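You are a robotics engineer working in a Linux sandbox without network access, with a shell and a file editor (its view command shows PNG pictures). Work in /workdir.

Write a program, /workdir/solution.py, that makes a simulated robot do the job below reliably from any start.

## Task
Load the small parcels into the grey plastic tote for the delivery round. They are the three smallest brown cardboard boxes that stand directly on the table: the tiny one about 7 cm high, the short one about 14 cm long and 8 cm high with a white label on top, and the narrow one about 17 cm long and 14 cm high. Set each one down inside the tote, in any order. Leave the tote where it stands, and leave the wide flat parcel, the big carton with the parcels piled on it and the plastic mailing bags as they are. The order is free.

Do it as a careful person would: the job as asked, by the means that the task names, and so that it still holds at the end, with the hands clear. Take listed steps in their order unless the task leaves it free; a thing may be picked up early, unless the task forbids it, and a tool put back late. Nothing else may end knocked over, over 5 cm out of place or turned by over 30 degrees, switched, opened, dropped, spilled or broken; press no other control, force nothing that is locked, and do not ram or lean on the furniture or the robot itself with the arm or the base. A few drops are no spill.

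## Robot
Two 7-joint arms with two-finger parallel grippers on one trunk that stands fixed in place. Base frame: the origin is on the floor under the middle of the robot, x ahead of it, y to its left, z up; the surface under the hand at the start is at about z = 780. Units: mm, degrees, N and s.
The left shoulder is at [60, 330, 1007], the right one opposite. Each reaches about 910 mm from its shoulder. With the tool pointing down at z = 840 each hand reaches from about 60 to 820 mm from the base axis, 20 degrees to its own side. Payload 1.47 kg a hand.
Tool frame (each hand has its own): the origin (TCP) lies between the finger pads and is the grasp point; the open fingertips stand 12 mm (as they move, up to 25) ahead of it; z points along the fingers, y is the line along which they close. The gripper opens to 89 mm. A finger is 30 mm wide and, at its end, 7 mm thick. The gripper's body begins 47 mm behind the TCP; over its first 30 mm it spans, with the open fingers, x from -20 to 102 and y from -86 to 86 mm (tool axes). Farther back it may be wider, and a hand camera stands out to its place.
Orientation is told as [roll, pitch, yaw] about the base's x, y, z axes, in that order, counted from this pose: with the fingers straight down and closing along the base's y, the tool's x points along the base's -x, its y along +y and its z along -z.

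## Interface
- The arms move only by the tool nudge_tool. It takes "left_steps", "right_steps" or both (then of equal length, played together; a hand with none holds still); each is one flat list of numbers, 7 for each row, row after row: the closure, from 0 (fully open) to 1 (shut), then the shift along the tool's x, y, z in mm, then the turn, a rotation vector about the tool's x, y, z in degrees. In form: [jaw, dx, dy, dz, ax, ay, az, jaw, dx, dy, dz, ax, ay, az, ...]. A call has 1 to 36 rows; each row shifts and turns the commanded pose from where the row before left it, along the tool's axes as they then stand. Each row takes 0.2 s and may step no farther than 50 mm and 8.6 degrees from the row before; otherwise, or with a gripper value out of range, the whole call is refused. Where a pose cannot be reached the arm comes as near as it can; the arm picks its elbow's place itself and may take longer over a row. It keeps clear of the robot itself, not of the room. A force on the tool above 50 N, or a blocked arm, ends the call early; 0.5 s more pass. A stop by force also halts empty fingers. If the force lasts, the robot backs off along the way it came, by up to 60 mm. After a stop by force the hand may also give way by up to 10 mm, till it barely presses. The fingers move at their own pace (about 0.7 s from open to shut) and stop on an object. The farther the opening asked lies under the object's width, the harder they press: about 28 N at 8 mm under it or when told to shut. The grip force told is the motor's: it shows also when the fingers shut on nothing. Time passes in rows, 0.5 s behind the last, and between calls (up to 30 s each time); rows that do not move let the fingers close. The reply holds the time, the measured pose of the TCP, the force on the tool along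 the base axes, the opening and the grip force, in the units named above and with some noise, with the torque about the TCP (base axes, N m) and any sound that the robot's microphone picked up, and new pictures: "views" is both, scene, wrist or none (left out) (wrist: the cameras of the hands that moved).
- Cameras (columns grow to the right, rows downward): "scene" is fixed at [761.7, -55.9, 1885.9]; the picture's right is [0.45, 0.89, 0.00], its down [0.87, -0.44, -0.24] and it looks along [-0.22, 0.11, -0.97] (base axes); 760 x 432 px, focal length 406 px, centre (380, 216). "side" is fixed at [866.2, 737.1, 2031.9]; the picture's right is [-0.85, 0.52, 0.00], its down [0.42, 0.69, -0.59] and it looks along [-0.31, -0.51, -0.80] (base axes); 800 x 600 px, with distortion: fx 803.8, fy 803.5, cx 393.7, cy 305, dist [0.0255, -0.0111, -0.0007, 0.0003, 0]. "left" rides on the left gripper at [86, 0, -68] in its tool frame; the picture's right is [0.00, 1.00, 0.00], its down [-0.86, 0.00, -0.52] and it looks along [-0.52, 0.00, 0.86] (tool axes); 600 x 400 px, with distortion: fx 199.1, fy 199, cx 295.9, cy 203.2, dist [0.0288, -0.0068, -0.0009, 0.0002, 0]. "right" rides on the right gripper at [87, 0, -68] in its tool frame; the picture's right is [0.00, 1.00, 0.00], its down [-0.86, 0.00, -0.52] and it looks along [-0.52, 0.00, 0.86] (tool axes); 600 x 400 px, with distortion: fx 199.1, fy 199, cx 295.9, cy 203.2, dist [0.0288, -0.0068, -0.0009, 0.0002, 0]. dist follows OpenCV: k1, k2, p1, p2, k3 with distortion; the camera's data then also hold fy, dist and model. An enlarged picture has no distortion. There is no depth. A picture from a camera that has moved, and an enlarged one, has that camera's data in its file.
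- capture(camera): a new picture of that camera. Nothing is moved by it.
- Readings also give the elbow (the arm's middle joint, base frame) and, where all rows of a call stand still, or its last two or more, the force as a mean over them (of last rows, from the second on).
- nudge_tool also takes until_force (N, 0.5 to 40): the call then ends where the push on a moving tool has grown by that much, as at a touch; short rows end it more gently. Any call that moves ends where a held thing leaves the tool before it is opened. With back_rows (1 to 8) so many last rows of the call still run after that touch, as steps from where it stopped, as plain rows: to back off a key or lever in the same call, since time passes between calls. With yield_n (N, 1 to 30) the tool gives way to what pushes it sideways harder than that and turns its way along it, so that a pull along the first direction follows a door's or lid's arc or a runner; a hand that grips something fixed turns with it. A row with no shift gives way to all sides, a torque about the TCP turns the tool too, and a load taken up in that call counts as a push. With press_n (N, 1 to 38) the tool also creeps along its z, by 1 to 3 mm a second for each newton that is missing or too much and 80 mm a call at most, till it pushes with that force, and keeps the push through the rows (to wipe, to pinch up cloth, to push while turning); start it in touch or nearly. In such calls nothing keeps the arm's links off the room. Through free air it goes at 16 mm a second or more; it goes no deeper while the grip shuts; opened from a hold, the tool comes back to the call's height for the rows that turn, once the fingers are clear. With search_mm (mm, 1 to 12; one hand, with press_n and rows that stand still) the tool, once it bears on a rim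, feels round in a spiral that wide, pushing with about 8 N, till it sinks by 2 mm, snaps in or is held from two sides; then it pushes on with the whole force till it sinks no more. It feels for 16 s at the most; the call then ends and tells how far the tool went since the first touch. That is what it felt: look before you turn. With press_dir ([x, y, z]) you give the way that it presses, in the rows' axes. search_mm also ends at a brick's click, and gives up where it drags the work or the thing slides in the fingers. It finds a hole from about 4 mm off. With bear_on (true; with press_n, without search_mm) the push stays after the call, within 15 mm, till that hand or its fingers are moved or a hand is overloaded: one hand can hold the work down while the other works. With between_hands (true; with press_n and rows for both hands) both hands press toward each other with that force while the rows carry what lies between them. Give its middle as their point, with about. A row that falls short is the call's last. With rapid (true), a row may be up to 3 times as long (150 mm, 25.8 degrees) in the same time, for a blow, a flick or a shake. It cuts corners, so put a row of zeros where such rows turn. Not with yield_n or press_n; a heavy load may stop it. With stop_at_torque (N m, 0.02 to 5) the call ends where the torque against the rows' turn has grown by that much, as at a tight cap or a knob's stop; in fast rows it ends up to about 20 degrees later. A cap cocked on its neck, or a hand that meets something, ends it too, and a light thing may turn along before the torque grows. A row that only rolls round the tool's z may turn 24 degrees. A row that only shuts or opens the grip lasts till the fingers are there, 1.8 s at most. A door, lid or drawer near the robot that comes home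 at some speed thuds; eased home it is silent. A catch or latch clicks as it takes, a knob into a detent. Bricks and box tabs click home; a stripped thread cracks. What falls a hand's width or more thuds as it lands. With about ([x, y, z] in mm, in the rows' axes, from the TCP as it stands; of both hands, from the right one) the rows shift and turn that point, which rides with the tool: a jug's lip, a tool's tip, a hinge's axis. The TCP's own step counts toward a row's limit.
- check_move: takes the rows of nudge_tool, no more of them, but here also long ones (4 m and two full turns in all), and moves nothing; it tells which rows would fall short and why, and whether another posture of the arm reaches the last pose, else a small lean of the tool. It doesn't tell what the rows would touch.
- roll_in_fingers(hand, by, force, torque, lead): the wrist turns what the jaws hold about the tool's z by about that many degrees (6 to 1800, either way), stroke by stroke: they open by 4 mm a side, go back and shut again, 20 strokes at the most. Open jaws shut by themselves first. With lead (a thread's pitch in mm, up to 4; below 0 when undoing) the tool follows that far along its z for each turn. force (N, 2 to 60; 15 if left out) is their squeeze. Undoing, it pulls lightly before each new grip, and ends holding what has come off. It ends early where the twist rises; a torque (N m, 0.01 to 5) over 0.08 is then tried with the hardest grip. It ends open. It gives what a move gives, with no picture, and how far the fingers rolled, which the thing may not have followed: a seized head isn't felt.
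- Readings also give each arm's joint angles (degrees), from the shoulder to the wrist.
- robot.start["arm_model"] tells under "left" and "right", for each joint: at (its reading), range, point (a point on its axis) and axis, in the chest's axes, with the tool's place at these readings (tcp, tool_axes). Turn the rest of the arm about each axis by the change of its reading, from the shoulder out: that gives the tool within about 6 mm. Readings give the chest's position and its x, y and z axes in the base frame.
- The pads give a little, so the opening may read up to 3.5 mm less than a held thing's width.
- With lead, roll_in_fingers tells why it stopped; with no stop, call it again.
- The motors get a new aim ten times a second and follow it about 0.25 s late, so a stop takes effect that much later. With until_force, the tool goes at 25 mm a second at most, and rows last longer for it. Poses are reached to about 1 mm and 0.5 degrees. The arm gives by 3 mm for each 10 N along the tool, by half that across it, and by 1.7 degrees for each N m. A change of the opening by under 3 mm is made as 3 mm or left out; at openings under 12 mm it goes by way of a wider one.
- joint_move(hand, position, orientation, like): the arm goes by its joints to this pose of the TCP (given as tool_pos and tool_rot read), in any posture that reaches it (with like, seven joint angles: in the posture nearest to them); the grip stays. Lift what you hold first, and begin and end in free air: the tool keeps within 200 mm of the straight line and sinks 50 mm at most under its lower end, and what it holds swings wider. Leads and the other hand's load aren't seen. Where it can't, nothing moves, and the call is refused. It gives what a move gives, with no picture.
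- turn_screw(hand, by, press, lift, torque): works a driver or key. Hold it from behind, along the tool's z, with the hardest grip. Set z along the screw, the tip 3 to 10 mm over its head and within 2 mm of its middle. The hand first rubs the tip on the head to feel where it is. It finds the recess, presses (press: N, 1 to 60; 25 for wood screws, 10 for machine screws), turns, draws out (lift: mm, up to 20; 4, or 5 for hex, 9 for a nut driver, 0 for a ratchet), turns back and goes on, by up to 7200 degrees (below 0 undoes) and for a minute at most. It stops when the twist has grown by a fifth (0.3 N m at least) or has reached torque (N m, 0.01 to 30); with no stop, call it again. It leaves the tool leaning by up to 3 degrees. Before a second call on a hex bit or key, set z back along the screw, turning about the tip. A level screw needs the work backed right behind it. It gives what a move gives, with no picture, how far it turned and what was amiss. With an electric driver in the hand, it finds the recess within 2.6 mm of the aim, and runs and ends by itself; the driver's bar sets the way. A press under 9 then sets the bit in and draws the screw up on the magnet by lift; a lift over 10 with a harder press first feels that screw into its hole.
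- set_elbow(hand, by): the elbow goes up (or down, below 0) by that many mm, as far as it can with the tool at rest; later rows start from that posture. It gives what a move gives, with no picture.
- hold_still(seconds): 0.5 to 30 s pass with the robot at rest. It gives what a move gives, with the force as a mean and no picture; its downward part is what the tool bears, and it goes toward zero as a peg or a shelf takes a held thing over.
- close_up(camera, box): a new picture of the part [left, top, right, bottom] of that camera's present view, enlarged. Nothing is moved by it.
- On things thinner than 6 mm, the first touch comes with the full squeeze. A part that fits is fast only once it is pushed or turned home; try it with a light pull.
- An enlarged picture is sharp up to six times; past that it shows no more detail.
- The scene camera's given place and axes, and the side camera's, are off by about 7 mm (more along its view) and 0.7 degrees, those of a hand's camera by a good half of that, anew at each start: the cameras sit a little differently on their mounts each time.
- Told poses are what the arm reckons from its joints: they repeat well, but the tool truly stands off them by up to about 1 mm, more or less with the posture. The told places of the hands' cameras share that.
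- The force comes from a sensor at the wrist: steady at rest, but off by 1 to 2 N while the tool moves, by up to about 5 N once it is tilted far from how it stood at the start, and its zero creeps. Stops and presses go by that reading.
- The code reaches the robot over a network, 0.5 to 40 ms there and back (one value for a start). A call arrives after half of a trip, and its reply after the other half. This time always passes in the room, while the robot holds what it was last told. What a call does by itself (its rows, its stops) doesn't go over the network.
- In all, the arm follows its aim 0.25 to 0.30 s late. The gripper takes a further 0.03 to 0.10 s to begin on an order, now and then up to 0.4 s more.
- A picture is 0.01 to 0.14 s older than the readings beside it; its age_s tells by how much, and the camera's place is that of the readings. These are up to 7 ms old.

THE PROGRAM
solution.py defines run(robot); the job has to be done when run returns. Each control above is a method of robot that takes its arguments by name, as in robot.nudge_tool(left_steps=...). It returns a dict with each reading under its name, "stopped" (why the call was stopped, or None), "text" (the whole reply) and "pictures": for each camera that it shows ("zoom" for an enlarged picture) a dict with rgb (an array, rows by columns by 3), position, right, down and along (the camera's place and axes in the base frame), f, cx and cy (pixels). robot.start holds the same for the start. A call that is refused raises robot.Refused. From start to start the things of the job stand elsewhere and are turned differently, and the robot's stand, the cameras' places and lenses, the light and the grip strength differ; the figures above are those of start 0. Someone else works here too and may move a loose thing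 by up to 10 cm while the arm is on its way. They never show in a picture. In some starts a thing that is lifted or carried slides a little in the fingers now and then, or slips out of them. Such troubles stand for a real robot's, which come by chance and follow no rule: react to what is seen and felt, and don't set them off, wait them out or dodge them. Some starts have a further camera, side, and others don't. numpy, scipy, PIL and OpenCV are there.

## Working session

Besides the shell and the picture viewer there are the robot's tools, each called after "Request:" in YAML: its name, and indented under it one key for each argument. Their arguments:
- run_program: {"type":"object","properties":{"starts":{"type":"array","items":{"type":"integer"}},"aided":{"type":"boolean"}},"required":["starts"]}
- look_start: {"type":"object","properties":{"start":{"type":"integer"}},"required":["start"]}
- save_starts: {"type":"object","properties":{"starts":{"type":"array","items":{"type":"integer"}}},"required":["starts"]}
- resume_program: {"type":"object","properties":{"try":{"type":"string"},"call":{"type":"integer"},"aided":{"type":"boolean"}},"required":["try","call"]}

Start 0 reads:
t: 0.0
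left_tool_pos: [393.7, 551.3, 1096.2]
left_tool_rot: [0.0, 0.0, 0.0]
left_ft_force: [0.0, 0.0, 0.0]
left_ft_torque: [0.0, 0.0, 0.0]
left_width: 88.7
left_gripper_force: 0.0
left_joint angles: [-37.7, -14.9, 3.5, 111.2, 0.9, 83.6, 145.6]
left_elbow: [42.1, 312.0, 1303.9]
right_tool_pos: [445.5, -240.6, 1051.7]
right_tool_rot: [0.1, -0.1, 0.0]
right_ft_force: [0.0, 0.0, 0.0]
right_ft_torque: [0.0, 0.0, 0.0]
right_width: 88.7
right_gripper_force: 0.1
right_joint angles: [94.3, -43.2, -58.2, 117.2, -35.6, 89.2, -134.7]
right_elbow: [117.9, -506.8, 1239.3]
chest position: [-0.0, -0.1, 1007.0]
chest axes: [[1.0, -0.0002, 0.0], [0.0002, 1.0, 0.0], [0.0, 0.0, 1.0]]
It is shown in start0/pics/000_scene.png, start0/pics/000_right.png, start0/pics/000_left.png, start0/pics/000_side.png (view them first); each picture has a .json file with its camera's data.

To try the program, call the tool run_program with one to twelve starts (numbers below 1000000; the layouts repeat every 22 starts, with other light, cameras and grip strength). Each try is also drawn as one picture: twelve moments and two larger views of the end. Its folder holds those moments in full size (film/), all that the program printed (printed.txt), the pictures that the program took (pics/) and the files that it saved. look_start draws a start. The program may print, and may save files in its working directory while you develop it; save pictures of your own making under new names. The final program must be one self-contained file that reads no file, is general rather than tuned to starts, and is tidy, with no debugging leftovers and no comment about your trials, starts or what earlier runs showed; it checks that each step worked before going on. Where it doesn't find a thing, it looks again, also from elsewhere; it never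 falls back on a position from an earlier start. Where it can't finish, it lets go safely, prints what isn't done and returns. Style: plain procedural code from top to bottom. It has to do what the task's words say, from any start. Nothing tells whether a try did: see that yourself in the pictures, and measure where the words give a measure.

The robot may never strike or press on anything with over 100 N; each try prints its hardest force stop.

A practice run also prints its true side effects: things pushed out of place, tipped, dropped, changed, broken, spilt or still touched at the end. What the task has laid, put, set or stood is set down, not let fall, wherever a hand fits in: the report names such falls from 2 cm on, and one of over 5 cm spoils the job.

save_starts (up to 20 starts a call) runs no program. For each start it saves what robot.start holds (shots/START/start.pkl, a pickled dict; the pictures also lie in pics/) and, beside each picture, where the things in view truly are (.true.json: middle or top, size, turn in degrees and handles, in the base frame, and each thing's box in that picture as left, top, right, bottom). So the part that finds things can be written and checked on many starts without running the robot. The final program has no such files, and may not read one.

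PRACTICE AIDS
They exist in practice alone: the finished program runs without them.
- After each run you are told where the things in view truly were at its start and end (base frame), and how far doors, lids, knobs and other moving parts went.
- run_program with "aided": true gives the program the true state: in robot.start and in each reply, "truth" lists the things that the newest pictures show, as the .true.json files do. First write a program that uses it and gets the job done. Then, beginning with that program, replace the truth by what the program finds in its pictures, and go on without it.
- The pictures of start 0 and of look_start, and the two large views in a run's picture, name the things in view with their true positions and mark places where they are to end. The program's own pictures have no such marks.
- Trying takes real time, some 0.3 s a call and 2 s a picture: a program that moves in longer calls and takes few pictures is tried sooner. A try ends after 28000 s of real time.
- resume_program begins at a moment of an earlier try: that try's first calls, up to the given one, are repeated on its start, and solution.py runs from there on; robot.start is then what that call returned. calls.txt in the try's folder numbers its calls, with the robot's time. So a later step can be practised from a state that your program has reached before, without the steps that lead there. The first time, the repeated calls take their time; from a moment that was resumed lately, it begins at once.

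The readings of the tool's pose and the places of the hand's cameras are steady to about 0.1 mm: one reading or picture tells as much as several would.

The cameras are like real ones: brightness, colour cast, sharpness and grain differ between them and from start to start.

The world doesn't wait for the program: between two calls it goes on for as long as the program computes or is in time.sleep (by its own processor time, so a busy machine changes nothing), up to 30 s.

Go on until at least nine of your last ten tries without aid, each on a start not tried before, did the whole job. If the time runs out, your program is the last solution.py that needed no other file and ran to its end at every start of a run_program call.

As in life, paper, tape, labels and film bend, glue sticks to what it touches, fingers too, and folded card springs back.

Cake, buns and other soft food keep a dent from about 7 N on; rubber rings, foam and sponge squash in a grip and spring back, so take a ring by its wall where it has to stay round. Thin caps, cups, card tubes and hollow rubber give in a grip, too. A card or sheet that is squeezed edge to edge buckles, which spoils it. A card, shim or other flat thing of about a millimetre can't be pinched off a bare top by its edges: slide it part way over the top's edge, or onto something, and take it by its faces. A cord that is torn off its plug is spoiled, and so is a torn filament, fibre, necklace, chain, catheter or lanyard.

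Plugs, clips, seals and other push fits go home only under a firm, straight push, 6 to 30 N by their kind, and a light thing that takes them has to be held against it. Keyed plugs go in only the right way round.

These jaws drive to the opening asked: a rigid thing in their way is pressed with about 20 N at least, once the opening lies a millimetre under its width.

```bash
cd /workdir; ls -laR . | head -50; for f in start0/pics/*.json; do echo $f; cat $f; echo; done; nproc; free -g; python3 -c "import cv2, numpy, scipy, PIL; print(cv2.__version__, numpy.__version__, scipy.__version__, PIL.__version__)"; pip list 2>/dev/null
```

```text
.:
total 16
drwxr-xr-x  4 agent agent 4096 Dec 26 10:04 .
drwxr-xr-x 22 root  root  4096 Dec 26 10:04 ..
drwxr-xr-x  2 agent agent 4096 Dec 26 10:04 pics
drwxr-xr-x  3 agent agent 4096 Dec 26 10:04 start0

./pics:
total 8
drwxr-xr-x 2 agent agent 4096 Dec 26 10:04 .
drwxr-xr-x 4 agent agent 4096 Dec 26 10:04 ..

./start0:
total 12
drwxr-xr-x 3 agent agent 4096 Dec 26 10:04 .
drwxr-xr-x 4 agent agent 4096 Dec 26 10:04 ..
drwxr-xr-x 2 agent agent 4096 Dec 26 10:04 pics

./start0/pics:
total 1760
drwxr-xr-x 2 agent agent   4096 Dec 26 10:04 .
drwxr-xr-x 3 agent agent   4096 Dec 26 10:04 ..
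-rw-r--r-- 1 agent agent    271 Jan  1  1970 000_left.json
-rw-r--r-- 1 agent agent 365950 Jan  1  1970 000_left.png
-rw-r--r-- 1 agent agent    272 Jan  1  1970 000_right.json
-rw-r--r-- 1 agent agent 304348 Jan  1  1970 000_right.png
-rw-r--r-- 1 agent agent    195 Jan  1  1970 000_scene.json
-rw-r--r-- 1 agent agent 506228 Jan  1  1970 000_scene.png
-rw-r--r-- 1 agent agent    273 Jan  1  1970 000_side.json
-rw-r--r-- 1 agent agent 590319 Jan  1  1970 000_side.png
start0/pics/000_left.json
{"position": [307.5, 551.1, 1164.2], "right": [0.0006, 1.0, -0.0016], "down": [0.8554, 0.0003, 0.518], "along": [0.518, -0.0016, -0.8554], "f": 199.1, "cx": 295.9, "cy": 203.2, "fy": 199.0, "dist": [0.0288, -0.0068, -0.0009, 0.0002, 0], "model": "radial", "age_s": 0.049}
start0/pics/000_right.json
{"position": [359.3, -239.7, 1120.6], "right": [0.0017, 1.0, 0.0001], "down": [0.855, -0.0015, 0.5187], "along": [0.5187, -0.0008, -0.855], "f": 199.1, "cx": 295.9, "cy": 203.2, "fy": 199.0, "dist": [0.0288, -0.0068, -0.0009, 0.0002, 0], "model": "radial", "age_s": 0.046}
start0/pics/000_scene.json
{"position": [761.7, -55.9, 1885.9], "right": [0.4511, 0.8925, 0.0], "down": [0.8653, -0.4374, -0.2449], "along": [-0.2186, 0.1105, -0.9695], "f": 405.9, "cx": 380.0, "cy": 216.0, "age_s": 0.113}
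start0/pics/000_side.json
{"position": [866.2, 737.1, 2031.9], "right": [-0.8538, 0.5206, 0.0], "down": [0.4189, 0.687, -0.5938], "along": [-0.3091, -0.507, -0.8046], "f": 803.8, "cx": 393.7, "cy": 305.0, "fy": 803.5, "dist": [0.0255, -0.0111, -0.0007, 0.0003, 0], "model": "radial", "age_s": 0.112}
2
               total        used        free      shared  buff/cache   available
Mem:               3           0           3           0           0           3
Swap:              0           0           0
4.12.0 2.3.5 1.16.1 12.3.0
```

View /workdir/start0/pics/000_scene.png

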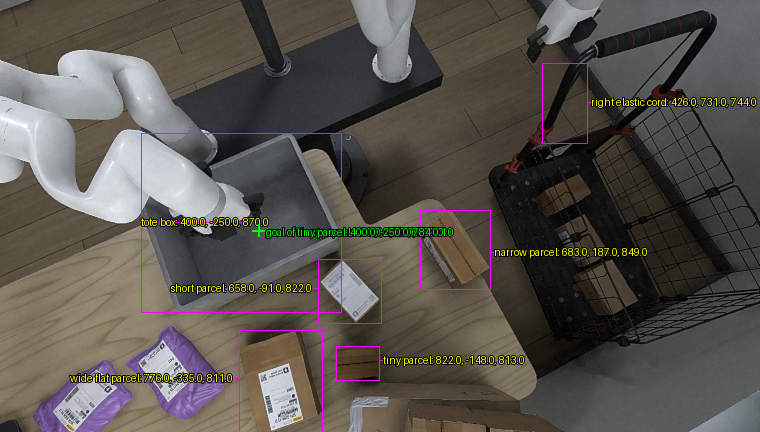

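View /workdir/start0/pics/000_side.png

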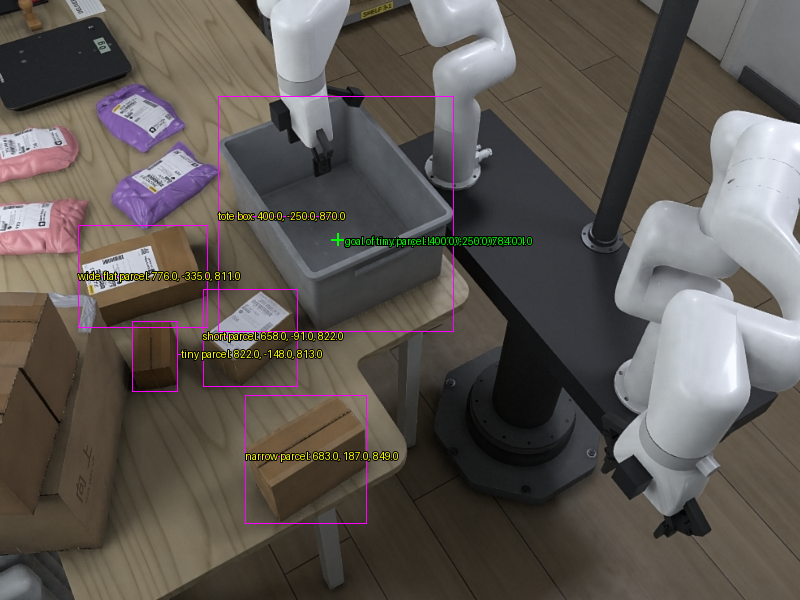

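View /workdir/start0/pics/000_left.png

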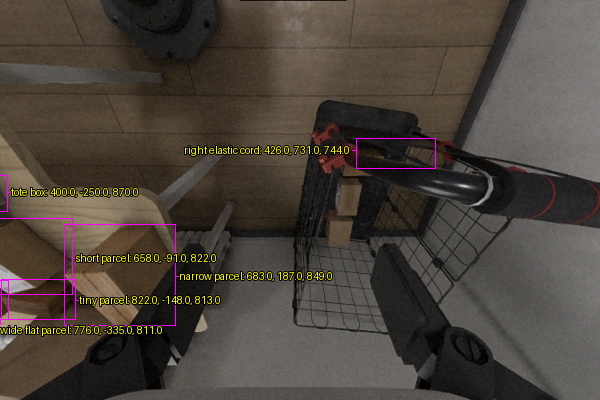

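View /workdir/start0/pics/000_right.png

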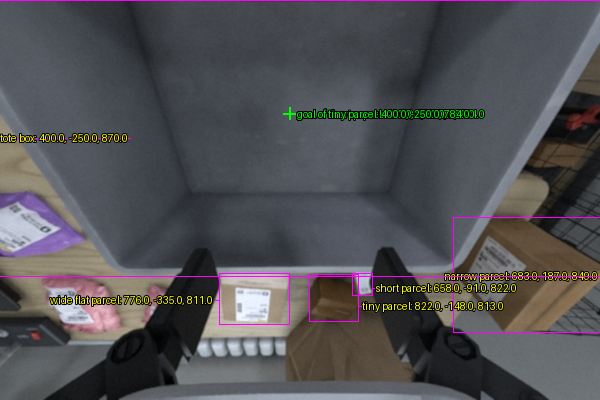

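Request:
save_starts:
  starts: [0,1,2,3,4,5,6,7,8,9,10,11,12,13,14,15,16,17,18,19]

```text
shots/0: start.pkl, pics/000_scene.true.json, pics/000_right.true.json, pics/000_left.true.json, pics/000_side.true.json
shots/1: start.pkl, pics/000_scene.true.json, pics/000_right.true.json, pics/000_left.true.json, pics/000_side.true.json
shots/2: start.pkl, pics/000_scene.true.json, pics/000_right.true.json, pics/000_left.true.json, pics/000_side.true.json
shots/3: start.pkl, pics/000_scene.true.json, pics/000_right.true.json, pics/000_left.true.json, pics/000_side.true.json
shots/4: start.pkl, pics/000_scene.true.json, pics/000_right.true.json, pics/000_left.true.json, pics/000_side.true.json
shots/5: start.pkl, pics/000_scene.true.json, pics/000_right.true.json, pics/000_left.true.json, pics/000_side.true.json
shots/6: start.pkl, pics/000_scene.true.json, pics/000_right.true.json, pics/000_left.true.json, pics/000_side.true.json
shots/7: start.pkl, pics/000_scene.true.json, pics/000_right.true.json, pics/000_left.true.json, pics/000_side.true.json
shots/8: start.pkl, pics/000_scene.true.json, pics/000_right.true.json, pics/000_left.true.json, pics/000_side.true.json
shots/9: start.pkl, pics/000_scene.true.json, pics/000_right.true.json, pics/000_left.true.json, pics/000_side.true.json
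shots/10: start.pkl, pics/000_scene.true.json, pics/000_right.true.json, pics/000_left.true.json, pics/000_side.true.json
shots/11: start.pkl, pics/000_scene.true.json, pics/000_right.true.json, pics/000_left.true.json, pics/000_side.true.json
shots/12: start.pkl, pics/000_scene.true.json, pics/000_right.true.json, pics/000_left.true.json, pics/000_side.true.json
shots/13: start.pkl, pics/000_scene.true.json, pics/000_right.true.json, pics/000_left.true.json, pics/000_side.true.json
shots/14: start.pkl, pics/000_scene.true.json, pics/000_right.true.json, pics/000_left.true.json, pics/000_side.true.json
shots/15: start.pkl, pics/000_scene.true.json, pics/000_right.true.json, pics/000_left.true.json, pics/000_side.true.json
shots/16: start.pkl, pics/000_scene.true.json, pics/000_right.true.json, pics/000_left.true.json, pics/000_side.true.json
start 17: the simulator could not run this start; take another
shots/18: start.pkl, pics/000_scene.true.json, pics/000_right.true.json, pics/000_left.true.json, pics/000_side.true.json
shots/19: start.pkl, pics/000_scene.true.json, pics/000_right.true.json, pics/000_left.true.json, pics/000_side.true.json
```

```bash
cd /workdir; ls shots/1 shots/1/pics; cat shots/1/pics/000_scene.true.json; echo; python3 -c "
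import pickle
d=pickle.load(open('shots/1/start.pkl','rb'))
for k,v in d.items():
    if k=='pictures':
        for c,p in v.items():
            print(c,{a:(b.shape if a=='rgb' else b) for a,b in p.items()})
    else: print(k,repr(v))
"
```

```text
shots/1:
pics
start.pkl

shots/1/pics:
000_left.json
000_left.png
000_left.true.json
000_right.json
000_right.png
000_right.true.json
000_scene.json
000_scene.png
000_scene.true.json
000_side.json
000_side.png
000_side.true.json
{"time_s": 0.0, "things": [{"name": "narrow parcel", "centre": [581.0, 231.0, 849.0], "size": [80.0, 168.0, 139.0], "yaw": -138.0, "tilt": 0, "foot_top_z": [780.0, 919.0], "box": [460, 202, 552, 303]}, {"name": "tote", "top": [400.0, -200.0, 784.0], "size": [365.0, 265.0], "yaw": -90.0}, {"name": "short parcel", "centre": [730.0, 10.0, 822.0], "size": [83.0, 142.0, 85.0], "yaw": -101.0, "tilt": 0, "foot_top_z": [780.0, 865.0], "box": [391, 311, 437, 389]}, {"name": "tiny parcel", "centre": [653.0, -120.0, 813.0], "size": [100.0, 68.0, 66.0], "yaw": -169.0, "tilt": 0, "foot_top_z": [780.0, 846.0], "box": [317, 293, 366, 354]}, {"name": "tote box", "centre": [400.0, -200.0, 870.0], "size": [400.0, 300.0, 180.0], "yaw": -90.0, "tilt": 0, "foot_top_z": [780.0, 960.0], "box": [168, 109, 390, 294]}]}
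stopped None
text 't: 0.0\nleft_tool_pos: [424.4, 183.9, 1073.0]\nleft_tool_rot: [0.0, 0.1, 0.0]\nleft_ft_force: [0.0, 0.0, 0.0]\nleft_ft_torque: [0.0, 0.0, 0.0]\nleft_width: 88.8\nleft_gripper_force: 0.1\nleft_joint angles: [38.7, -17.3, -14.3, 116.6, -4.2, 80.3, -154.3]\nleft_elbow: [38.0, 363.8, 1301.8]\nright_tool_pos: [340.7, -192.8, 1116.6]\nright_tool_rot: [0.0, 0.0, 0.0]\nright_ft_force: [0.0, 0.0, 0.0]\nright_ft_torque: [0.0, 0.0, 0.0]\nright_width: 88.8\nright_gripper_force: 0.0\nright_joint angles: [63.3, -35.5, -24.7, 120.3, -14.1, 92.6, -137.8]\nright_elbow: [20.9, -457.0, 1273.1]\nchest position: [0.2, -0.1, 1007.0]\nchest axes: [[1.0, -0.0002, 0.0], [0.0002, 1.0, 0.0], [0.0, 0.0, 1.0]]'
t 0.0
left_tool_pos [424.4, 183.9, 1073.0]
left_tool_rot [0.0, 0.1, 0.0]
left_ft_force [0.0, 0.0, 0.0]
left_ft_torque [0.0, 0.0, 0.0]
left_width 88.8
left_gripper_force 0.1
left_joint angles [38.7, -17.3, -14.3, 116.6, -4.2, 80.3, -154.3]
left_elbow [38.0, 363.8, 1301.8]
right_tool_pos [340.7, -192.8, 1116.6]
right_tool_rot [0.0, 0.0, 0.0]
right_ft_force [0.0, 0.0, 0.0]
right_ft_torque [0.0, 0.0, 0.0]
right_width 88.8
right_gripper_force 0.0
right_joint angles [63.3, -35.5, -24.7, 120.3, -14.1, 92.6, -137.8]
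right_elbow [20.9, -457.0, 1273.1]
chest position [0.2, -0.1, 1007.0]
chest axes [[1.0, -0.0002, 0.0], [0.0002, 1.0, 0.0], [0.0, 0.0, 1.0]]
scene {'position': array([ 789.2,  -64.6, 1732. ]), 'right': array([0.1867, 0.9824, 0.    ]), 'down': array([ 0.9183, -0.1745, -0.3554]), 'along': array([-0.3492,  0.0664, -0.9347]), 'f': 436.8, 'cx': 380.0, 'cy': 216.0, 'age_s': 0.045, 'rgb': (432, 760, 3)}
right {'position': array([ 253.3, -193.7, 1185.5]), 'right': array([1.9e-03, 1.0e+00, 5.0e-04]), 'down': array([ 0.8564, -0.0019,  0.5162]), 'along': array([ 5.162e-01, -5.000e-04, -8.564e-01]), 'f': 199.1, 'cx': 295.9, 'cy': 203.2, 'fy': 199.0, 'dist': array([ 0.0288, -0.0068, -0.0009,  0.0002,  0.    ]), 'model': 'radial', 'age_s': 0.025, 'rgb': (400, 600, 3)}
left {'position': array([ 337.9,  184.8, 1141.1]), 'right': array([ 1.9e-03,  1.0e+00, -2.0e-04]), 'down': array([ 0.8569, -0.0016,  0.5154]), 'along': array([ 0.5154, -0.0012, -0.8569]), 'f': 199.1, 'cx': 295.9, 'cy': 203.2, 'fy': 199.0, 'dist': array([ 0.0288, -0.0068, -0.0009,  0.0002,  0.    ]), 'model': 'radial', 'age_s': 0.031, 'rgb': (400, 600, 3)}
side {'position': array([  668.5, -1006.1,  1603.5]), 'right': array([0.9786, 0.206 , 0.    ]), 'down': array([ 0.1233, -0.5856, -0.8012]), 'along': array([-0.165 ,  0.784 , -0.5984]), 'f': 803.8, 'cx': 393.7, 'cy': 305.0, 'fy': 803.5, 'dist': array([ 0.0255, -0.0111, -0.0007,  0.0003,  0.    ]), 'model': 'radial', 'age_s': 0.032, 'rgb': (600, 800, 3)}
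arm_model {'left': {'at': [38.72, -17.33, -14.33, 116.62, -4.21, 80.27, -154.29], 'range': [[-175.0, 175.0], [-116.0, 118.0], [-175.0, 175.0], [-3.0, 181.0], [-175.0, 175.0], [-95.0, 178.0], [-175.0, 175.0]], 'point': [[60.0, 330.0, 0.0], [60.0, 330.0, 0.0], [-8.1, 384.6, 279.7], [37.9, 364.4, 294.9], [356.3, 217.3, 312.9], [356.3, 217.3, 312.9], [424.6, 184.2, 215.8]], 'axis': [[0.0, 0.0, -1.0], [0.6255, 0.7802, 0.0], [0.2324, -0.1863, -0.9546], [0.4218, 0.9037, -0.0737], [-0.8877, 0.4281, 0.1697], [0.4342, 0.9008, -0.0013], [0.0012, 0.0009, 1.0]], 'slides': [False, False, False, False, False, False, False], 'tcp': [424.4, 184.0, 66.0], 'tool_axes': [[-1.0, 0.0004, 0.0012], [0.0004, 1.0, -0.0009], [-0.0012, -0.0009, -1.0]]}, 'right': {'at': [63.32, -35.5, -24.71, 120.34, -14.07, 92.56, -137.85], 'range': [[-175.0, 175.0], [-116.0, 118.0], [-175.0, 175.0], [-3.0, 181.0], [-175.0, 175.0], [-95.0, 178.0], [-175.0, 175.0]], 'point': [[60.0, -330.0, 0.0], [60.0, -330.0, 0.0], [-16.4, -482.0, 238.5], [20.7, -457.2, 266.2], [284.5, -243.8, 356.4], [284.5, -243.8, 356.4], [340.8, -192.8, 259.4]], 'axis': [[0.0, 0.0, 1.0], [-0.8936, 0.449, 0.0], [-0.2607, -0.5189, 0.8141], [-0.6589, 0.712, 0.2428], [0.7407, 0.6704, 0.0441], [-0.6711, 0.7414, -0.0001], [-0.0004, -0.0005, -1.0]], 'slides': [False, False, False, False, False, False, False], 'tcp': [340.8, -192.9, 109.6], 'tool_axes': [[-1.0, 0.0001, 0.0004], [0.0001, 1.0, -0.0005], [-0.0004, -0.0005, -1.0]]}}
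```

Request:
save_starts:
  starts: [20,21,22,23,24,25,26,27,28,29,30,31,32,33,34,35,36,37,38,39]

```text
shots/20: start.pkl, pics/000_scene.true.json, pics/000_right.true.json, pics/000_left.true.json, pics/000_side.true.json
shots/21: start.pkl, pics/000_scene.true.json, pics/000_right.true.json, pics/000_left.true.json, pics/000_side.true.json
shots/22: start.pkl, pics/000_scene.true.json, pics/000_right.true.json, pics/000_left.true.json, pics/000_side.true.json
shots/23: start.pkl, pics/000_scene.true.json, pics/000_right.true.json, pics/000_left.true.json, pics/000_side.true.json
shots/24: start.pkl, pics/000_scene.true.json, pics/000_right.true.json, pics/000_left.true.json, pics/000_side.true.json
shots/25: start.pkl, pics/000_scene.true.json, pics/000_right.true.json, pics/000_left.true.json, pics/000_side.true.json
shots/26: start.pkl, pics/000_scene.true.json, pics/000_right.true.json, pics/000_left.true.json, pics/000_side.true.json
shots/27: start.pkl, pics/000_scene.true.json, pics/000_right.true.json, pics/000_left.true.json, pics/000_side.true.json
shots/28: start.pkl, pics/000_scene.true.json, pics/000_right.true.json, pics/000_left.true.json, pics/000_side.true.json
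shots/29: start.pkl, pics/000_scene.true.json, pics/000_right.true.json, pics/000_left.true.json, pics/000_side.true.json
shots/30: start.pkl, pics/000_scene.true.json, pics/000_right.true.json, pics/000_left.true.json, pics/000_side.true.json
shots/31: start.pkl, pics/000_scene.true.json, pics/000_right.true.json, pics/000_left.true.json, pics/000_side.true.json
shots/32: start.pkl, pics/000_scene.true.json, pics/000_right.true.json, pics/000_left.true.json, pics/000_side.true.json
shots/33: start.pkl, pics/000_scene.true.json, pics/000_right.true.json, pics/000_left.true.json, pics/000_side.true.json
shots/34: start.pkl, pics/000_scene.true.json, pics/000_right.true.json, pics/000_left.true.json, pics/000_side.true.json
shots/35: start.pkl, pics/000_scene.true.json, pics/000_right.true.json, pics/000_left.true.json, pics/000_side.true.json
shots/36: start.pkl, pics/000_scene.true.json, pics/000_right.true.json, pics/000_left.true.json, pics/000_side.true.json
shots/37: start.pkl, pics/000_scene.true.json, pics/000_right.true.json, pics/000_left.true.json, pics/000_side.true.json
shots/38: start.pkl, pics/000_scene.true.json, pics/000_right.true.json, pics/000_left.true.json, pics/000_side.true.json
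start 39: the simulator could not run this start; take another
```

```bash
cd /workdir; cat > summ.py <<'E'
import json,glob,pickle,os
for s in sorted(int(x) for x in os.listdir('shots')):
    if not os.path.exists(f'shots/{s}/start.pkl'): continue
    T={}
    for f in glob.glob(f'shots/{s}/pics/*.true.json'):
        for t in json.load(open(f))['things']: T[t['name']]=t
    d=pickle.load(open(f'shots/{s}/start.pkl','rb'))
    print('==',s,list(d['pictures']),'L',d['left_tool_pos'],'R',d['right_tool_pos'], 'scene',d['pictures']['scene']['position'], d['pictures']['scene']['f'])
    for n in sorted(T):
        t=T[n]
        if n=='tote': continue
        print('    ',n,t.get('centre',t.get('top')),t['size'],t['yaw'],t.get('foot_top_z'))
E
python3 summ.py | head -190
```

```text
== 0 ['scene', 'right', 'left', 'side'] L [393.7, 551.3, 1096.2] R [445.5, -240.6, 1051.7] scene [ 761.7  -55.9 1885.9] 405.9
     narrow parcel [683.0, 187.0, 849.0] [80.0, 168.0, 139.0] 94.0 [780.0, 919.0]Traceback (most recent call last):
  File "/workdir/summ.py", line 12, in <module>
    print('    ',n,t.get('centre',t.get('top')),t['size'],t['yaw'],t.get('foot_top_z'))
                                                ~^^^^^^^^
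KeyError: 'size'
```

```bash
cd /workdir; mkdir -p my; cat > mont.py <<'E'
import pickle,sys,os,numpy as np,cv2
cam=sys.argv[1]; ss=[int(x) for x in sys.argv[3:]]
ims=[]
for s in ss:
    d=pickle.load(open(f'shots/{s}/start.pkl','rb'))
    im=d['pictures'][cam]['rgb'][:,:,::-1].copy()
    cv2.putText(im,str(s),(5,25),0,0.9,(0,255,255),2)
    ims.append(im)
while len(ims)%2: ims.append(ims[0]*0)
cv2.imwrite(sys.argv[2],np.vstack([np.hstack(ims[i:i+2]) for i in range(0,len(ims),2)]))
E
python3 mont.py scene my/m1.png 0 1 2 3 4 5; python3 mont.py scene my/m2.png 6 7 8 9 10 11;  python3 mont.py scene my/m3.png 12 13 14 15 16 18; python3 mont.py scene my/m4.png 19 20 21 22 23 24
```

```text
(no output)
```

```bash
cd /workdir; sed -i "s/t\['size'\],t\['yaw'\]/t.get('size'),t.get('yaw')/" summ.py; python3 summ.py | head -170
```

```text
== 0 ['scene', 'right', 'left', 'side'] L [393.7, 551.3, 1096.2] R [445.5, -240.6, 1051.7] scene [ 761.7  -55.9 1885.9] 405.9
     narrow parcel [683.0, 187.0, 849.0] [80.0, 168.0, 139.0] 94.0 [780.0, 919.0]
     right elastic cord [426.0, 731.0, 744.0] None None None
     short parcel [658.0, -91.0, 822.0] [83.0, 142.0, 85.0] -73.0 [780.0, 865.0]
     tiny parcel [822.0, -148.0, 813.0] [100.0, 68.0, 66.0] -111.0 [780.0, 846.0]
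     tote box [400.0, -250.0, 870.0] [400.0, 300.0, 180.0] -90.0 [780.0, 960.0]
     wide flat parcel [776.0, -335.0, 811.0] [146.0, 206.0, 62.0] -98.0 [780.0, 842.0]
== 1 ['scene', 'right', 'left', 'side'] L [424.4, 183.9, 1073.0] R [340.7, -192.8, 1116.6] scene [ 789.2  -64.6 1732. ] 436.8
     narrow parcel [581.0, 231.0, 849.0] [80.0, 168.0, 139.0] -138.0 [780.0, 919.0]
     short parcel [730.0, 10.0, 822.0] [83.0, 142.0, 85.0] -101.0 [780.0, 865.0]
     tiny parcel [653.0, -120.0, 813.0] [100.0, 68.0, 66.0] -169.0 [780.0, 846.0]
     tote box [400.0, -200.0, 870.0] [400.0, 300.0, 180.0] -90.0 [780.0, 960.0]
== 2 ['scene', 'right', 'left', 'side'] L [463.2, 5.0, 1025.8] R [468.1, -438.0, 1027.0] scene [ 662.7 -315.8 1772.8] 428.3
     mailing bag [647.0, -625.0, 795.0] [151.0, 226.0, 29.0] -70.0 [780.0, 809.0]
     narrow parcel [614.0, 140.0, 849.0] [80.0, 168.0, 139.0] 93.0 [780.0, 919.0]
     short parcel [467.0, -72.0, 822.0] [83.0, 142.0, 85.0] 77.0 [780.0, 865.0]
     tiny parcel [822.0, -198.0, 813.0] [100.0, 68.0, 66.0] -111.0 [780.0, 846.0]
     tote box [411.0, -343.0, 870.0] [400.0, 300.0, 180.0] 2.0 [780.0, 960.0]
     wide flat parcel [776.0, -385.0, 811.0] [146.0, 206.0, 62.0] -98.0 [780.0, 842.0]
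== 3 ['scene', 'right', 'left', 'side'] L [381.5, 569.3, 1077.1] R [407.4, -277.7, 1078.8] scene [ 410.8   83.1 1900.5] 593.5
     mailing bag [647.0, -525.0, 795.0] [151.0, 226.0, 29.0] -70.0 [780.0, 809.0]
     narrow parcel [584.0, 130.0, 849.0] [80.0, 168.0, 139.0] -76.0 [780.0, 919.0]
     right elastic cord [426.0, 781.0, 744.0] None None None
     short parcel [647.0, -25.0, 822.0] [83.0, 142.0, 85.0] 49.0 [780.0, 865.0]
     tiny parcel [822.0, -98.0, 813.0] [100.0, 68.0, 66.0] -111.0 [780.0, 846.0]
     tote box [400.0, -200.0, 870.0] [400.0, 300.0, 180.0] -90.0 [780.0, 960.0]
== 4 ['scene', 'right', 'left', 'side'] L [461.9, 654.5, 1064.9] R [424.4, -184.1, 1039.9] scene [ 703.8  267.9 1907.1] 593.5
     narrow parcel [527.0, 175.0, 849.0] [80.0, 168.0, 139.0] 163.0 [780.0, 919.0]
     short parcel [758.0, 16.0, 822.0] [83.0, 142.0, 85.0] -90.0 [780.0, 865.0]
     tiny parcel [776.0, -130.0, 813.0] [100.0, 68.0, 66.0] 29.0 [780.0, 846.0]
     tote box [376.0, -171.0, 870.0] [400.0, 300.0, 180.0] 81.0 [780.0, 960.0]
     wide flat parcel [776.0, -285.0, 811.0] [146.0, 206.0, 62.0] -98.0 [780.0, 842.0]
== 5 ['scene', 'right', 'left', 'side'] L [381.1, 569.6, 1085.1] R [406.8, -220.1, 1052.9] scene [ 667.6  -19.2 1890.2] 402.1
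     narrow parcel [598.0, 156.0, 849.0] [80.0, 168.0, 139.0] -48.0 [780.0, 919.0]
     right elastic cord [426.0, 781.0, 744.0] None None None
     short parcel [655.0, -49.0, 822.0] [83.0, 142.0, 85.0] -65.0 [780.0, 865.0]
     tiny parcel [822.0, -98.0, 813.0] [100.0, 68.0, 66.0] -111.0 [780.0, 846.0]
     tote box [400.0, -200.0, 870.0] [400.0, 300.0, 180.0] -90.0 [780.0, 960.0]
     wide flat parcel [776.0, -285.0, 811.0] [146.0, 206.0, 62.0] -98.0 [780.0, 842.0]
== 6 ['scene', 'right', 'left', 'side'] L [407.5, 530.8, 1075.8] R [372.7, -274.2, 1086.9] scene [ 448.7  264.5 1883.8] 593.5
     narrow parcel [600.0, 107.0, 849.0] [80.0, 168.0, 139.0] -5.0 [780.0, 919.0]
     right elastic cord [426.0, 731.0, 744.0] None None None
     short parcel [753.0, -143.0, 822.0] [83.0, 142.0, 85.0] 172.0 [780.0, 865.0]
     tiny parcel [620.0, -178.0, 813.0] [100.0, 68.0, 66.0] 177.0 [780.0, 846.0]
     tote box [400.0, -250.0, 870.0] [400.0, 300.0, 180.0] -90.0 [780.0, 960.0]
== 7 ['scene', 'right', 'left', 'side'] L [380.2, 94.1, 1098.2] R [382.5, -260.6, 1099.9] scene [ 700.3 -324.4 1729.1] 410.7
     narrow parcel [513.0, 79.0, 849.0] [80.0, 168.0, 139.0] -130.0 [780.0, 919.0]
     short parcel [686.0, 1.0, 822.0] [83.0, 142.0, 85.0] 7.0 [780.0, 865.0]
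     tiny parcel [822.0, -148.0, 813.0] [100.0, 68.0, 66.0] -111.0 [780.0, 846.0]
     tote box [400.0, -250.0, 870.0] [400.0, 300.0, 180.0] -90.0 [780.0, 960.0]
== 8 ['scene', 'right', 'left', 'side'] L [509.2, 584.8, 1001.7] R [399.1, -355.0, 1050.3] scene [ 388.9  302.7 1894.4] 593.5
     mailing bag [597.0, -625.0, 795.0] [151.0, 226.0, 29.0] -70.0 [780.0, 809.0]
     narrow parcel [632.0, 76.0, 849.0] [80.0, 168.0, 139.0] 179.0 [780.0, 919.0]
     right elastic cord [376.0, 681.0, 744.0] None None None
     short parcel [739.0, -84.0, 822.0] [83.0, 142.0, 85.0] 6.0 [780.0, 865.0]
     tiny parcel [620.0, -234.0, 813.0] [100.0, 68.0, 66.0] -169.0 [780.0, 846.0]
     tote box [371.0, -218.0, 870.0] [400.0, 300.0, 180.0] 88.0 [780.0, 960.0]
     wide flat parcel [726.0, -385.0, 811.0] [146.0, 206.0, 62.0] -98.0 [780.0, 842.0]
== 9 ['scene', 'right', 'left', 'side'] L [399.9, 541.6, 1073.5] R [358.2, -291.8, 1112.8] scene [ 396.   -89.4 1894.3] 481.3
     narrow parcel [564.0, 125.0, 849.0] [80.0, 168.0, 139.0] 154.0 [780.0, 919.0]
     right elastic cord [426.0, 731.0, 744.0] None None None
     short parcel [675.0, -102.0, 822.0] [83.0, 142.0, 85.0] -74.0 [780.0, 865.0]
     tiny parcel [822.0, -148.0, 813.0] [100.0, 68.0, 66.0] -111.0 [780.0, 846.0]
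     tote box [400.0, -250.0, 870.0] [400.0, 300.0, 180.0] -90.0 [780.0, 960.0]
== 10 ['scene', 'right', 'left', 'side'] L [395.6, 549.4, 1040.3] R [400.1, -233.0, 1110.7] scene [ 473.8  277.  1885.5] 593.5
     narrow parcel [660.0, 137.0, 849.0] [80.0, 168.0, 139.0] 57.0 [780.0, 919.0]
     right elastic cord [426.0, 731.0, 744.0] None None None
     short parcel [739.0, -17.0, 822.0] [83.0, 142.0, 85.0] 75.0 [780.0, 865.0]
     tiny parcel [711.0, -181.0, 813.0] [100.0, 68.0, 66.0] 31.0 [780.0, 846.0]
     tote box [365.0, -231.0, 870.0] [400.0, 300.0, 180.0] 89.0 [780.0, 960.0]
== 11 ['scene', 'right', 'left', 'side'] L [493.0, 91.1, 1047.4] R [401.9, -229.0, 1072.2] scene [ 120.2 -176.  2050.5] 593.5
     narrow parcel [504.0, 121.0, 849.0] [80.0, 168.0, 139.0] -42.0 [780.0, 919.0]
     short parcel [722.0, 9.0, 822.0] [83.0, 142.0, 85.0] -68.0 [780.0, 865.0]
     tiny parcel [669.0, -130.0, 813.0] [100.0, 68.0, 66.0] 20.0 [780.0, 846.0]
     tote box [381.0, -237.0, 870.0] [400.0, 300.0, 180.0] 88.0 [780.0, 960.0]
== 12 ['scene', 'right', 'left', 'side'] L [448.1, 115.2, 1056.0] R [383.3, -259.7, 1132.1] scene [ 753.   251.4 2035.6] 593.5
     narrow parcel [621.0, 97.0, 849.0] [80.0, 168.0, 139.0] -121.0 [780.0, 919.0]
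     short parcel [808.0, -53.0, 822.0] [83.0, 142.0, 85.0] 82.0 [780.0, 865.0]
     tiny parcel [815.0, -231.0, 813.0] [100.0, 68.0, 66.0] 5.0 [780.0, 846.0]
     tote box [478.0, -280.0, 870.0] [400.0, 300.0, 180.0] 96.0 [780.0, 960.0]
== 13 ['scene', 'right', 'left', 'side'] L [472.5, 640.6, 1029.5] R [322.8, -221.4, 1131.1] scene [ 404.6  399.5 1882. ] 593.5
     narrow parcel [818.0, 212.0, 849.0] [80.0, 168.0, 139.0] -94.0 [780.0, 919.0]
     right elastic cord [426.0, 731.0, 744.0] None None None
     short parcel [678.0, -83.0, 822.0] [83.0, 142.0, 85.0] 142.0 [780.0, 865.0]
     tiny parcel [822.0, -148.0, 813.0] [100.0, 68.0, 66.0] -111.0 [780.0, 846.0]
     tote box [414.0, -166.0, 870.0] [400.0, 300.0, 180.0] 93.0 [780.0, 960.0]
== 14 ['scene', 'right', 'left', 'side'] L [413.2, 520.2, 1067.8] R [342.3, -311.0, 1107.1] scene [ 657.7  176.  1903.7] 593.5
     narrow parcel [692.0, 80.0, 849.0] [80.0, 168.0, 139.0] 82.0 [780.0, 919.0]
     right elastic cord [426.0, 681.0, 744.0] None None None
     short parcel [709.0, -130.0, 822.0] [83.0, 142.0, 85.0] -6.0 [780.0, 865.0]
     tiny parcel [822.0, -198.0, 813.0] [100.0, 68.0, 66.0] -111.0 [780.0, 846.0]
     tote box [400.0, -300.0, 870.0] [400.0, 300.0, 180.0] -90.0 [780.0, 960.0]
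== 15 ['scene', 'right', 'left', 'side'] L [385.9, 67.0, 1108.4] R [413.9, -205.7, 1028.4] scene [ 954.6 -123.9 2027.9] 593.5
     narrow parcel [598.0, 190.0, 849.0] [80.0, 168.0, 139.0] 96.0 [780.0, 919.0]
     short parcel [698.0, -10.0, 822.0] [83.0, 142.0, 85.0] 109.0 [780.0, 865.0]
     tiny parcel [685.0, -154.0, 813.0] [100.0, 68.0, 66.0] 143.0 [780.0, 846.0]
     tote box [414.0, -250.0, 870.0] [400.0, 300.0, 180.0] -90.0 [780.0, 960.0]
     wide flat parcel [776.0, -335.0, 811.0] [146.0, 206.0, 62.0] -98.0 [780.0, 842.0]
== 16 ['scene', 'right', 'left', 'side'] L [448.2, 115.1, 1055.9] R [358.2, -292.8, 1105.1] scene [ 816.  -240.7 1743. ] 372.2
     narrow parcel [650.0, 77.0, 849.0] [80.0, 168.0, 139.0] -152.0 [780.0, 919.0]
     short parcel [673.0, -222.0, 822.0] [83.0, 142.0, 85.0] -84.0 [780.0, 865.0]
     tiny parcel [822.0, -198.0, 813.0] [100.0, 68.0, 66.0] -111.0 [780.0, 846.0]
     tote box [363.0, -159.0, 870.0] [400.0, 300.0, 180.0] 88.0 [780.0, 960.0]
== 18 ['scene', 'right', 'left', 'side'] L [454.9, 85.5, 1035.3] R [349.0, -303.9, 1100.0] scene [ 460.   105.9 1694.5] 593.5
     narrow parcel [592.0, 31.0, 849.0] [80.0, 168.0, 139.0] 103.0 [780.0, 919.0]
     short parcel [628.0, -100.0, 822.0] [83.0, 142.0, 85.0] -105.0 [780.0, 865.0]
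     tiny parcel [712.0, -229.0, 813.0] [100.0, 68.0, 66.0] -149.0 [780.0, 846.0]
     tote box [350.0, -300.0, 870.0] [400.0, 300.0, 180.0] -90.0 [780.0, 960.0]
== 19 ['scene', 'right', 'left', 'side'] L [460.9, 41.7, 1000.9] R [355.7, -295.5, 1105.8] scene [ 678.  -156.9 1785.3] 373.6
     narrow parcel [508.0, 121.0, 849.0] [80.0, 168.0, 139.0] -161.0 [780.0, 919.0]
     short parcel [699.0, -60.0, 822.0] [83.0, 142.0, 85.0] -163.0 [780.0, 865.0]
     tiny parcel [822.0, -198.0, 813.0] [100.0, 68.0, 66.0] -111.0 [780.0, 846.0]
     tote box [378.0, -260.0, 870.0] [400.0, 300.0, 180.0] 109.0 [780.0, 960.0]
== 20 ['scene', 'right', 'left', 'side'] L [384.6, 563.8, 1123.3] R [394.2, -242.1, 1056.2] scene [ 418.7  -15.9 1905.3] 453.6
     narrow parcel [655.0, 176.0, 849.0] [80.0, 168.0, 139.0] -141.0 [780.0, 919.0]
     right elastic cord [426.0, 781.0, 744.0] None None None
     short parcel [668.0, -132.0, 822.0] [83.0, 142.0, 85.0] 82.0 [780.0, 865.0]
     tiny parcel [822.0, -98.0, 813.0] [100.0, 68.0, 66.0] -111.0 [780.0, 846.0]
     tote box [400.0, -200.0, 870.0] [400.0, 300.0, 180.0] -90.0 [780.0, 960.0]
== 21 ['scene', 'right', 'left', 'side'] L [508.2, 80.8, 1124.4] R [370.2, -277.5, 1108.6] scene [ 736.8 -157.1 1729. ] 414.1
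     narrow parcel [501.0, 114.0, 849.0] [80.0, 168.0, 139.0] -16.0 [780.0, 919.0]
     short parcel [594.0, -88.0, 822.0] [83.0, 142.0, 85.0] -2.0 [780.0, 865.0]
     tiny parcel [720.0, -93.0, 813.0] [100.0, 68.0, 66.0] -60.0 [780.0, 846.0]
     tote box [350.0, -300.0, 870.0] [400.0, 300.0, 180.0] -90.0 [780.0, 960.0]
== 22 ['scene', 'right', 'left', 'side'] L [490.3, 615.3, 1023.9] R [391.8, -246.2, 1069.7] scene [ 214.2  261.5 1884.1] 593.5
     narrow parcel [683.0, 187.0, 849.0] [80.0, 168.0, 139.0] 94.0 [780.0, 919.0]
     right elastic cord [426.0, 731.0, 744.0] None None None
     short parcel [658.0, -91.0, 822.0] [83.0, 142.0, 85.0] -73.0 [780.0, 865.0]
     tiny parcel [822.0, -148.0, 813.0] [100.0, 68.0, 66.0] -111.0 [780.0, 846.0]
     tote box [400.0, -250.0, 870.0] [400.0, 300.0, 180.0] -90.0 [780.0, 960.0]
== 23 ['scene', 'right', 'left', 'side'] L [464.5, 650.6, 1028.3] R [355.8, -162.0, 1115.9] scene [ 409.7  137.1 1939.4] 562.8
     narrow parcel [581.0, 231.0, 849.0] [80.0, 168.0, 139.0] -138.0 [780.0, 919.0]
     right elastic cord [426.0, 782.0, 744.0] None None None
     short parcel [730.0, 10.0, 822.0] [83.0, 142.0, 85.0] -101.0 [780.0, 865.0]
     tiny parcel [653.0, -120.0, 813.0] [100.0, 68.0, 66.0] -169.0 [780.0, 846.0]
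     tote box [400.0, -200.0, 870.0] [400.0, 300.0, 180.0] -90.0 [780.0, 960.0]
== 24 ['scene', 'right', 'left', 'side'] L [422.0, 501.6, 1055.2] R [436.7, -329.1, 1025.4] scene [ 799.4 -119.1 1874.6] 435.8
     mailing bag [647.0, -625.0, 795.0] [151.0, 226.0, 29.0] -70.0 [780.0, 809.0]
     narrow parcel [614.0, 140.0, 849.0] [80.0, 168.0, 139.0] 93.0 [780.0, 919.0]
     right elastic cord [426.0, 681.0, 744.0] None None None
     short parcel [467.0, -72.0, 822.0] [83.0, 142.0, 85.0] 77.0 [780.0, 865.0]
     tiny parcel [822.0, -198.0, 813.0] [100.0, 68.0, 66.0] -111.0 [780.0, 846.0]
     tote box [411.0, -343.0, 870.0] [400.0, 300.0, 180.0] 2.0 [780.0, 960.0]
     wide flat parcel [776.0, -385.0, 811.0] [146.0, 206.0, 62.0] -98.0 [780.0, 842.0]
== 25 ['scene', 'right', 'left', 'side'] L [436.8, 152.4, 1029.5] R [396.3, -238.8, 1068.8] scene [ 636.6 -225.4 1752.5] 402.2
     narrow parcel [584.0, 130.0, 849.0] [80.0, 168.0, 139.0] -76.0 [780.0, 919.0]
     short parcel [647.0, -25.0, 822.0] [83.0, 142.0, 85.0] 49.0 [780.0, 865.0]
     tiny parcel [822.0, -98.0, 813.0] [100.0, 68.0, 66.0] -111.0 [780.0, 846.0]
     tote box [400.0, -200.0, 870.0] [400.0, 300.0, 180.0] -90.0 [780.0, 960.0]
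== 26 ['scene', 'right', 'left', 'side'] L [423.6, 186.7, 1048.9] R [397.6, -236.0, 1087.9] scene [ 775.5 -112.7 1728.6] 390.4
     narrow parcel [527.0, 175.0, 849.0] [80.0, 168.0, 139.0] 163.0 [780.0, 919.0]
     short parcel [758.0, 16.0, 822.0] [83.0, 142.0, 85.0] -90.0 [780.0, 865.0]
     tiny parcel [776.0, -130.0, 813.0] [100.0, 68.0, 66.0] 29.0 [780.0, 846.0]
     tote box [376.0, -171.0, 870.0] [400.0, 300.0, 180.0] 81.0 [780.0, 960.0]
== 27 ['scene', 'right', 'left', 'side'] L [473.4, 639.1, 1023.4] R [390.3, -249.0, 1115.9] scene [ 544.8  -33.6 1921.5] 474.8
     narrow parcel [598.0, 156.0, 849.0] [80.0, 168.0, 139.0] -48.0 [780.0, 919.0]
     right elastic cord [426.0, 781.0, 744.0] None None None
     short parcel [655.0, -49.0, 822.0] [83.0, 142.0, 85.0] -65.0 [780.0, 865.0]
     tiny parcel [822.0, -98.0, 813.0] [100.0, 68.0, 66.0] -111.0 [780.0, 846.0]
     tote box [400.0, -200.0, 870.0] [400.0, 300.0, 180.0] -90.0 [780.0, 960.0]
== 28 ['scene', 'right', 'left', 'side'] L [406.7, 531.2, 1092.2] R [426.7, -272.2, 1037.4] scene [ 526.8  190.8 1897.8] 593.5
     mailing bag [647.0, -575.0, 795.0] [151.0, 226.0, 29.0] -70.0 [780.0, 809.0]
     narrow parcel [600.0, 107.0, 849.0] [80.0, 168.0, 139.0] -5.0 [780.0, 919.0]
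     right elastic cord [426.0, 731.0, 744.0] None None None
     short parcel [753.0, -143.0, 822.0] [83.0, 142.0, 85.0] 172.0 [780.0, 865.0]
     tiny parcel [620.0, -178.0, 813.0] [100.0, 68.0, 66.0] 177.0 [780.0, 846.0]
     tote box [400.0, -250.0, 870.0] [400.0, 300.0, 180.0] -90.0 [780.0, 960.0]
     wide flat parcel [776.0, -335.0, 811.0] [146.0, 206.0, 62.0] -98.0 [780.0, 842.0]
== 29 ['scene', 'right', 'left', 'side'] L [448.7, 113.9, 1047.1] R [364.9, -284.1, 1090.7] scene [ 829.7 -160.2 1710.5] 381.0
     narrow parcel [513.0, 79.0, 849.0] [80.0, 168.0, 139.0] -130.0 [780.0, 919.0]Exception ignored on flushing sys.stdout:
BrokenPipeError: [Errno 32] Broken pipe
```

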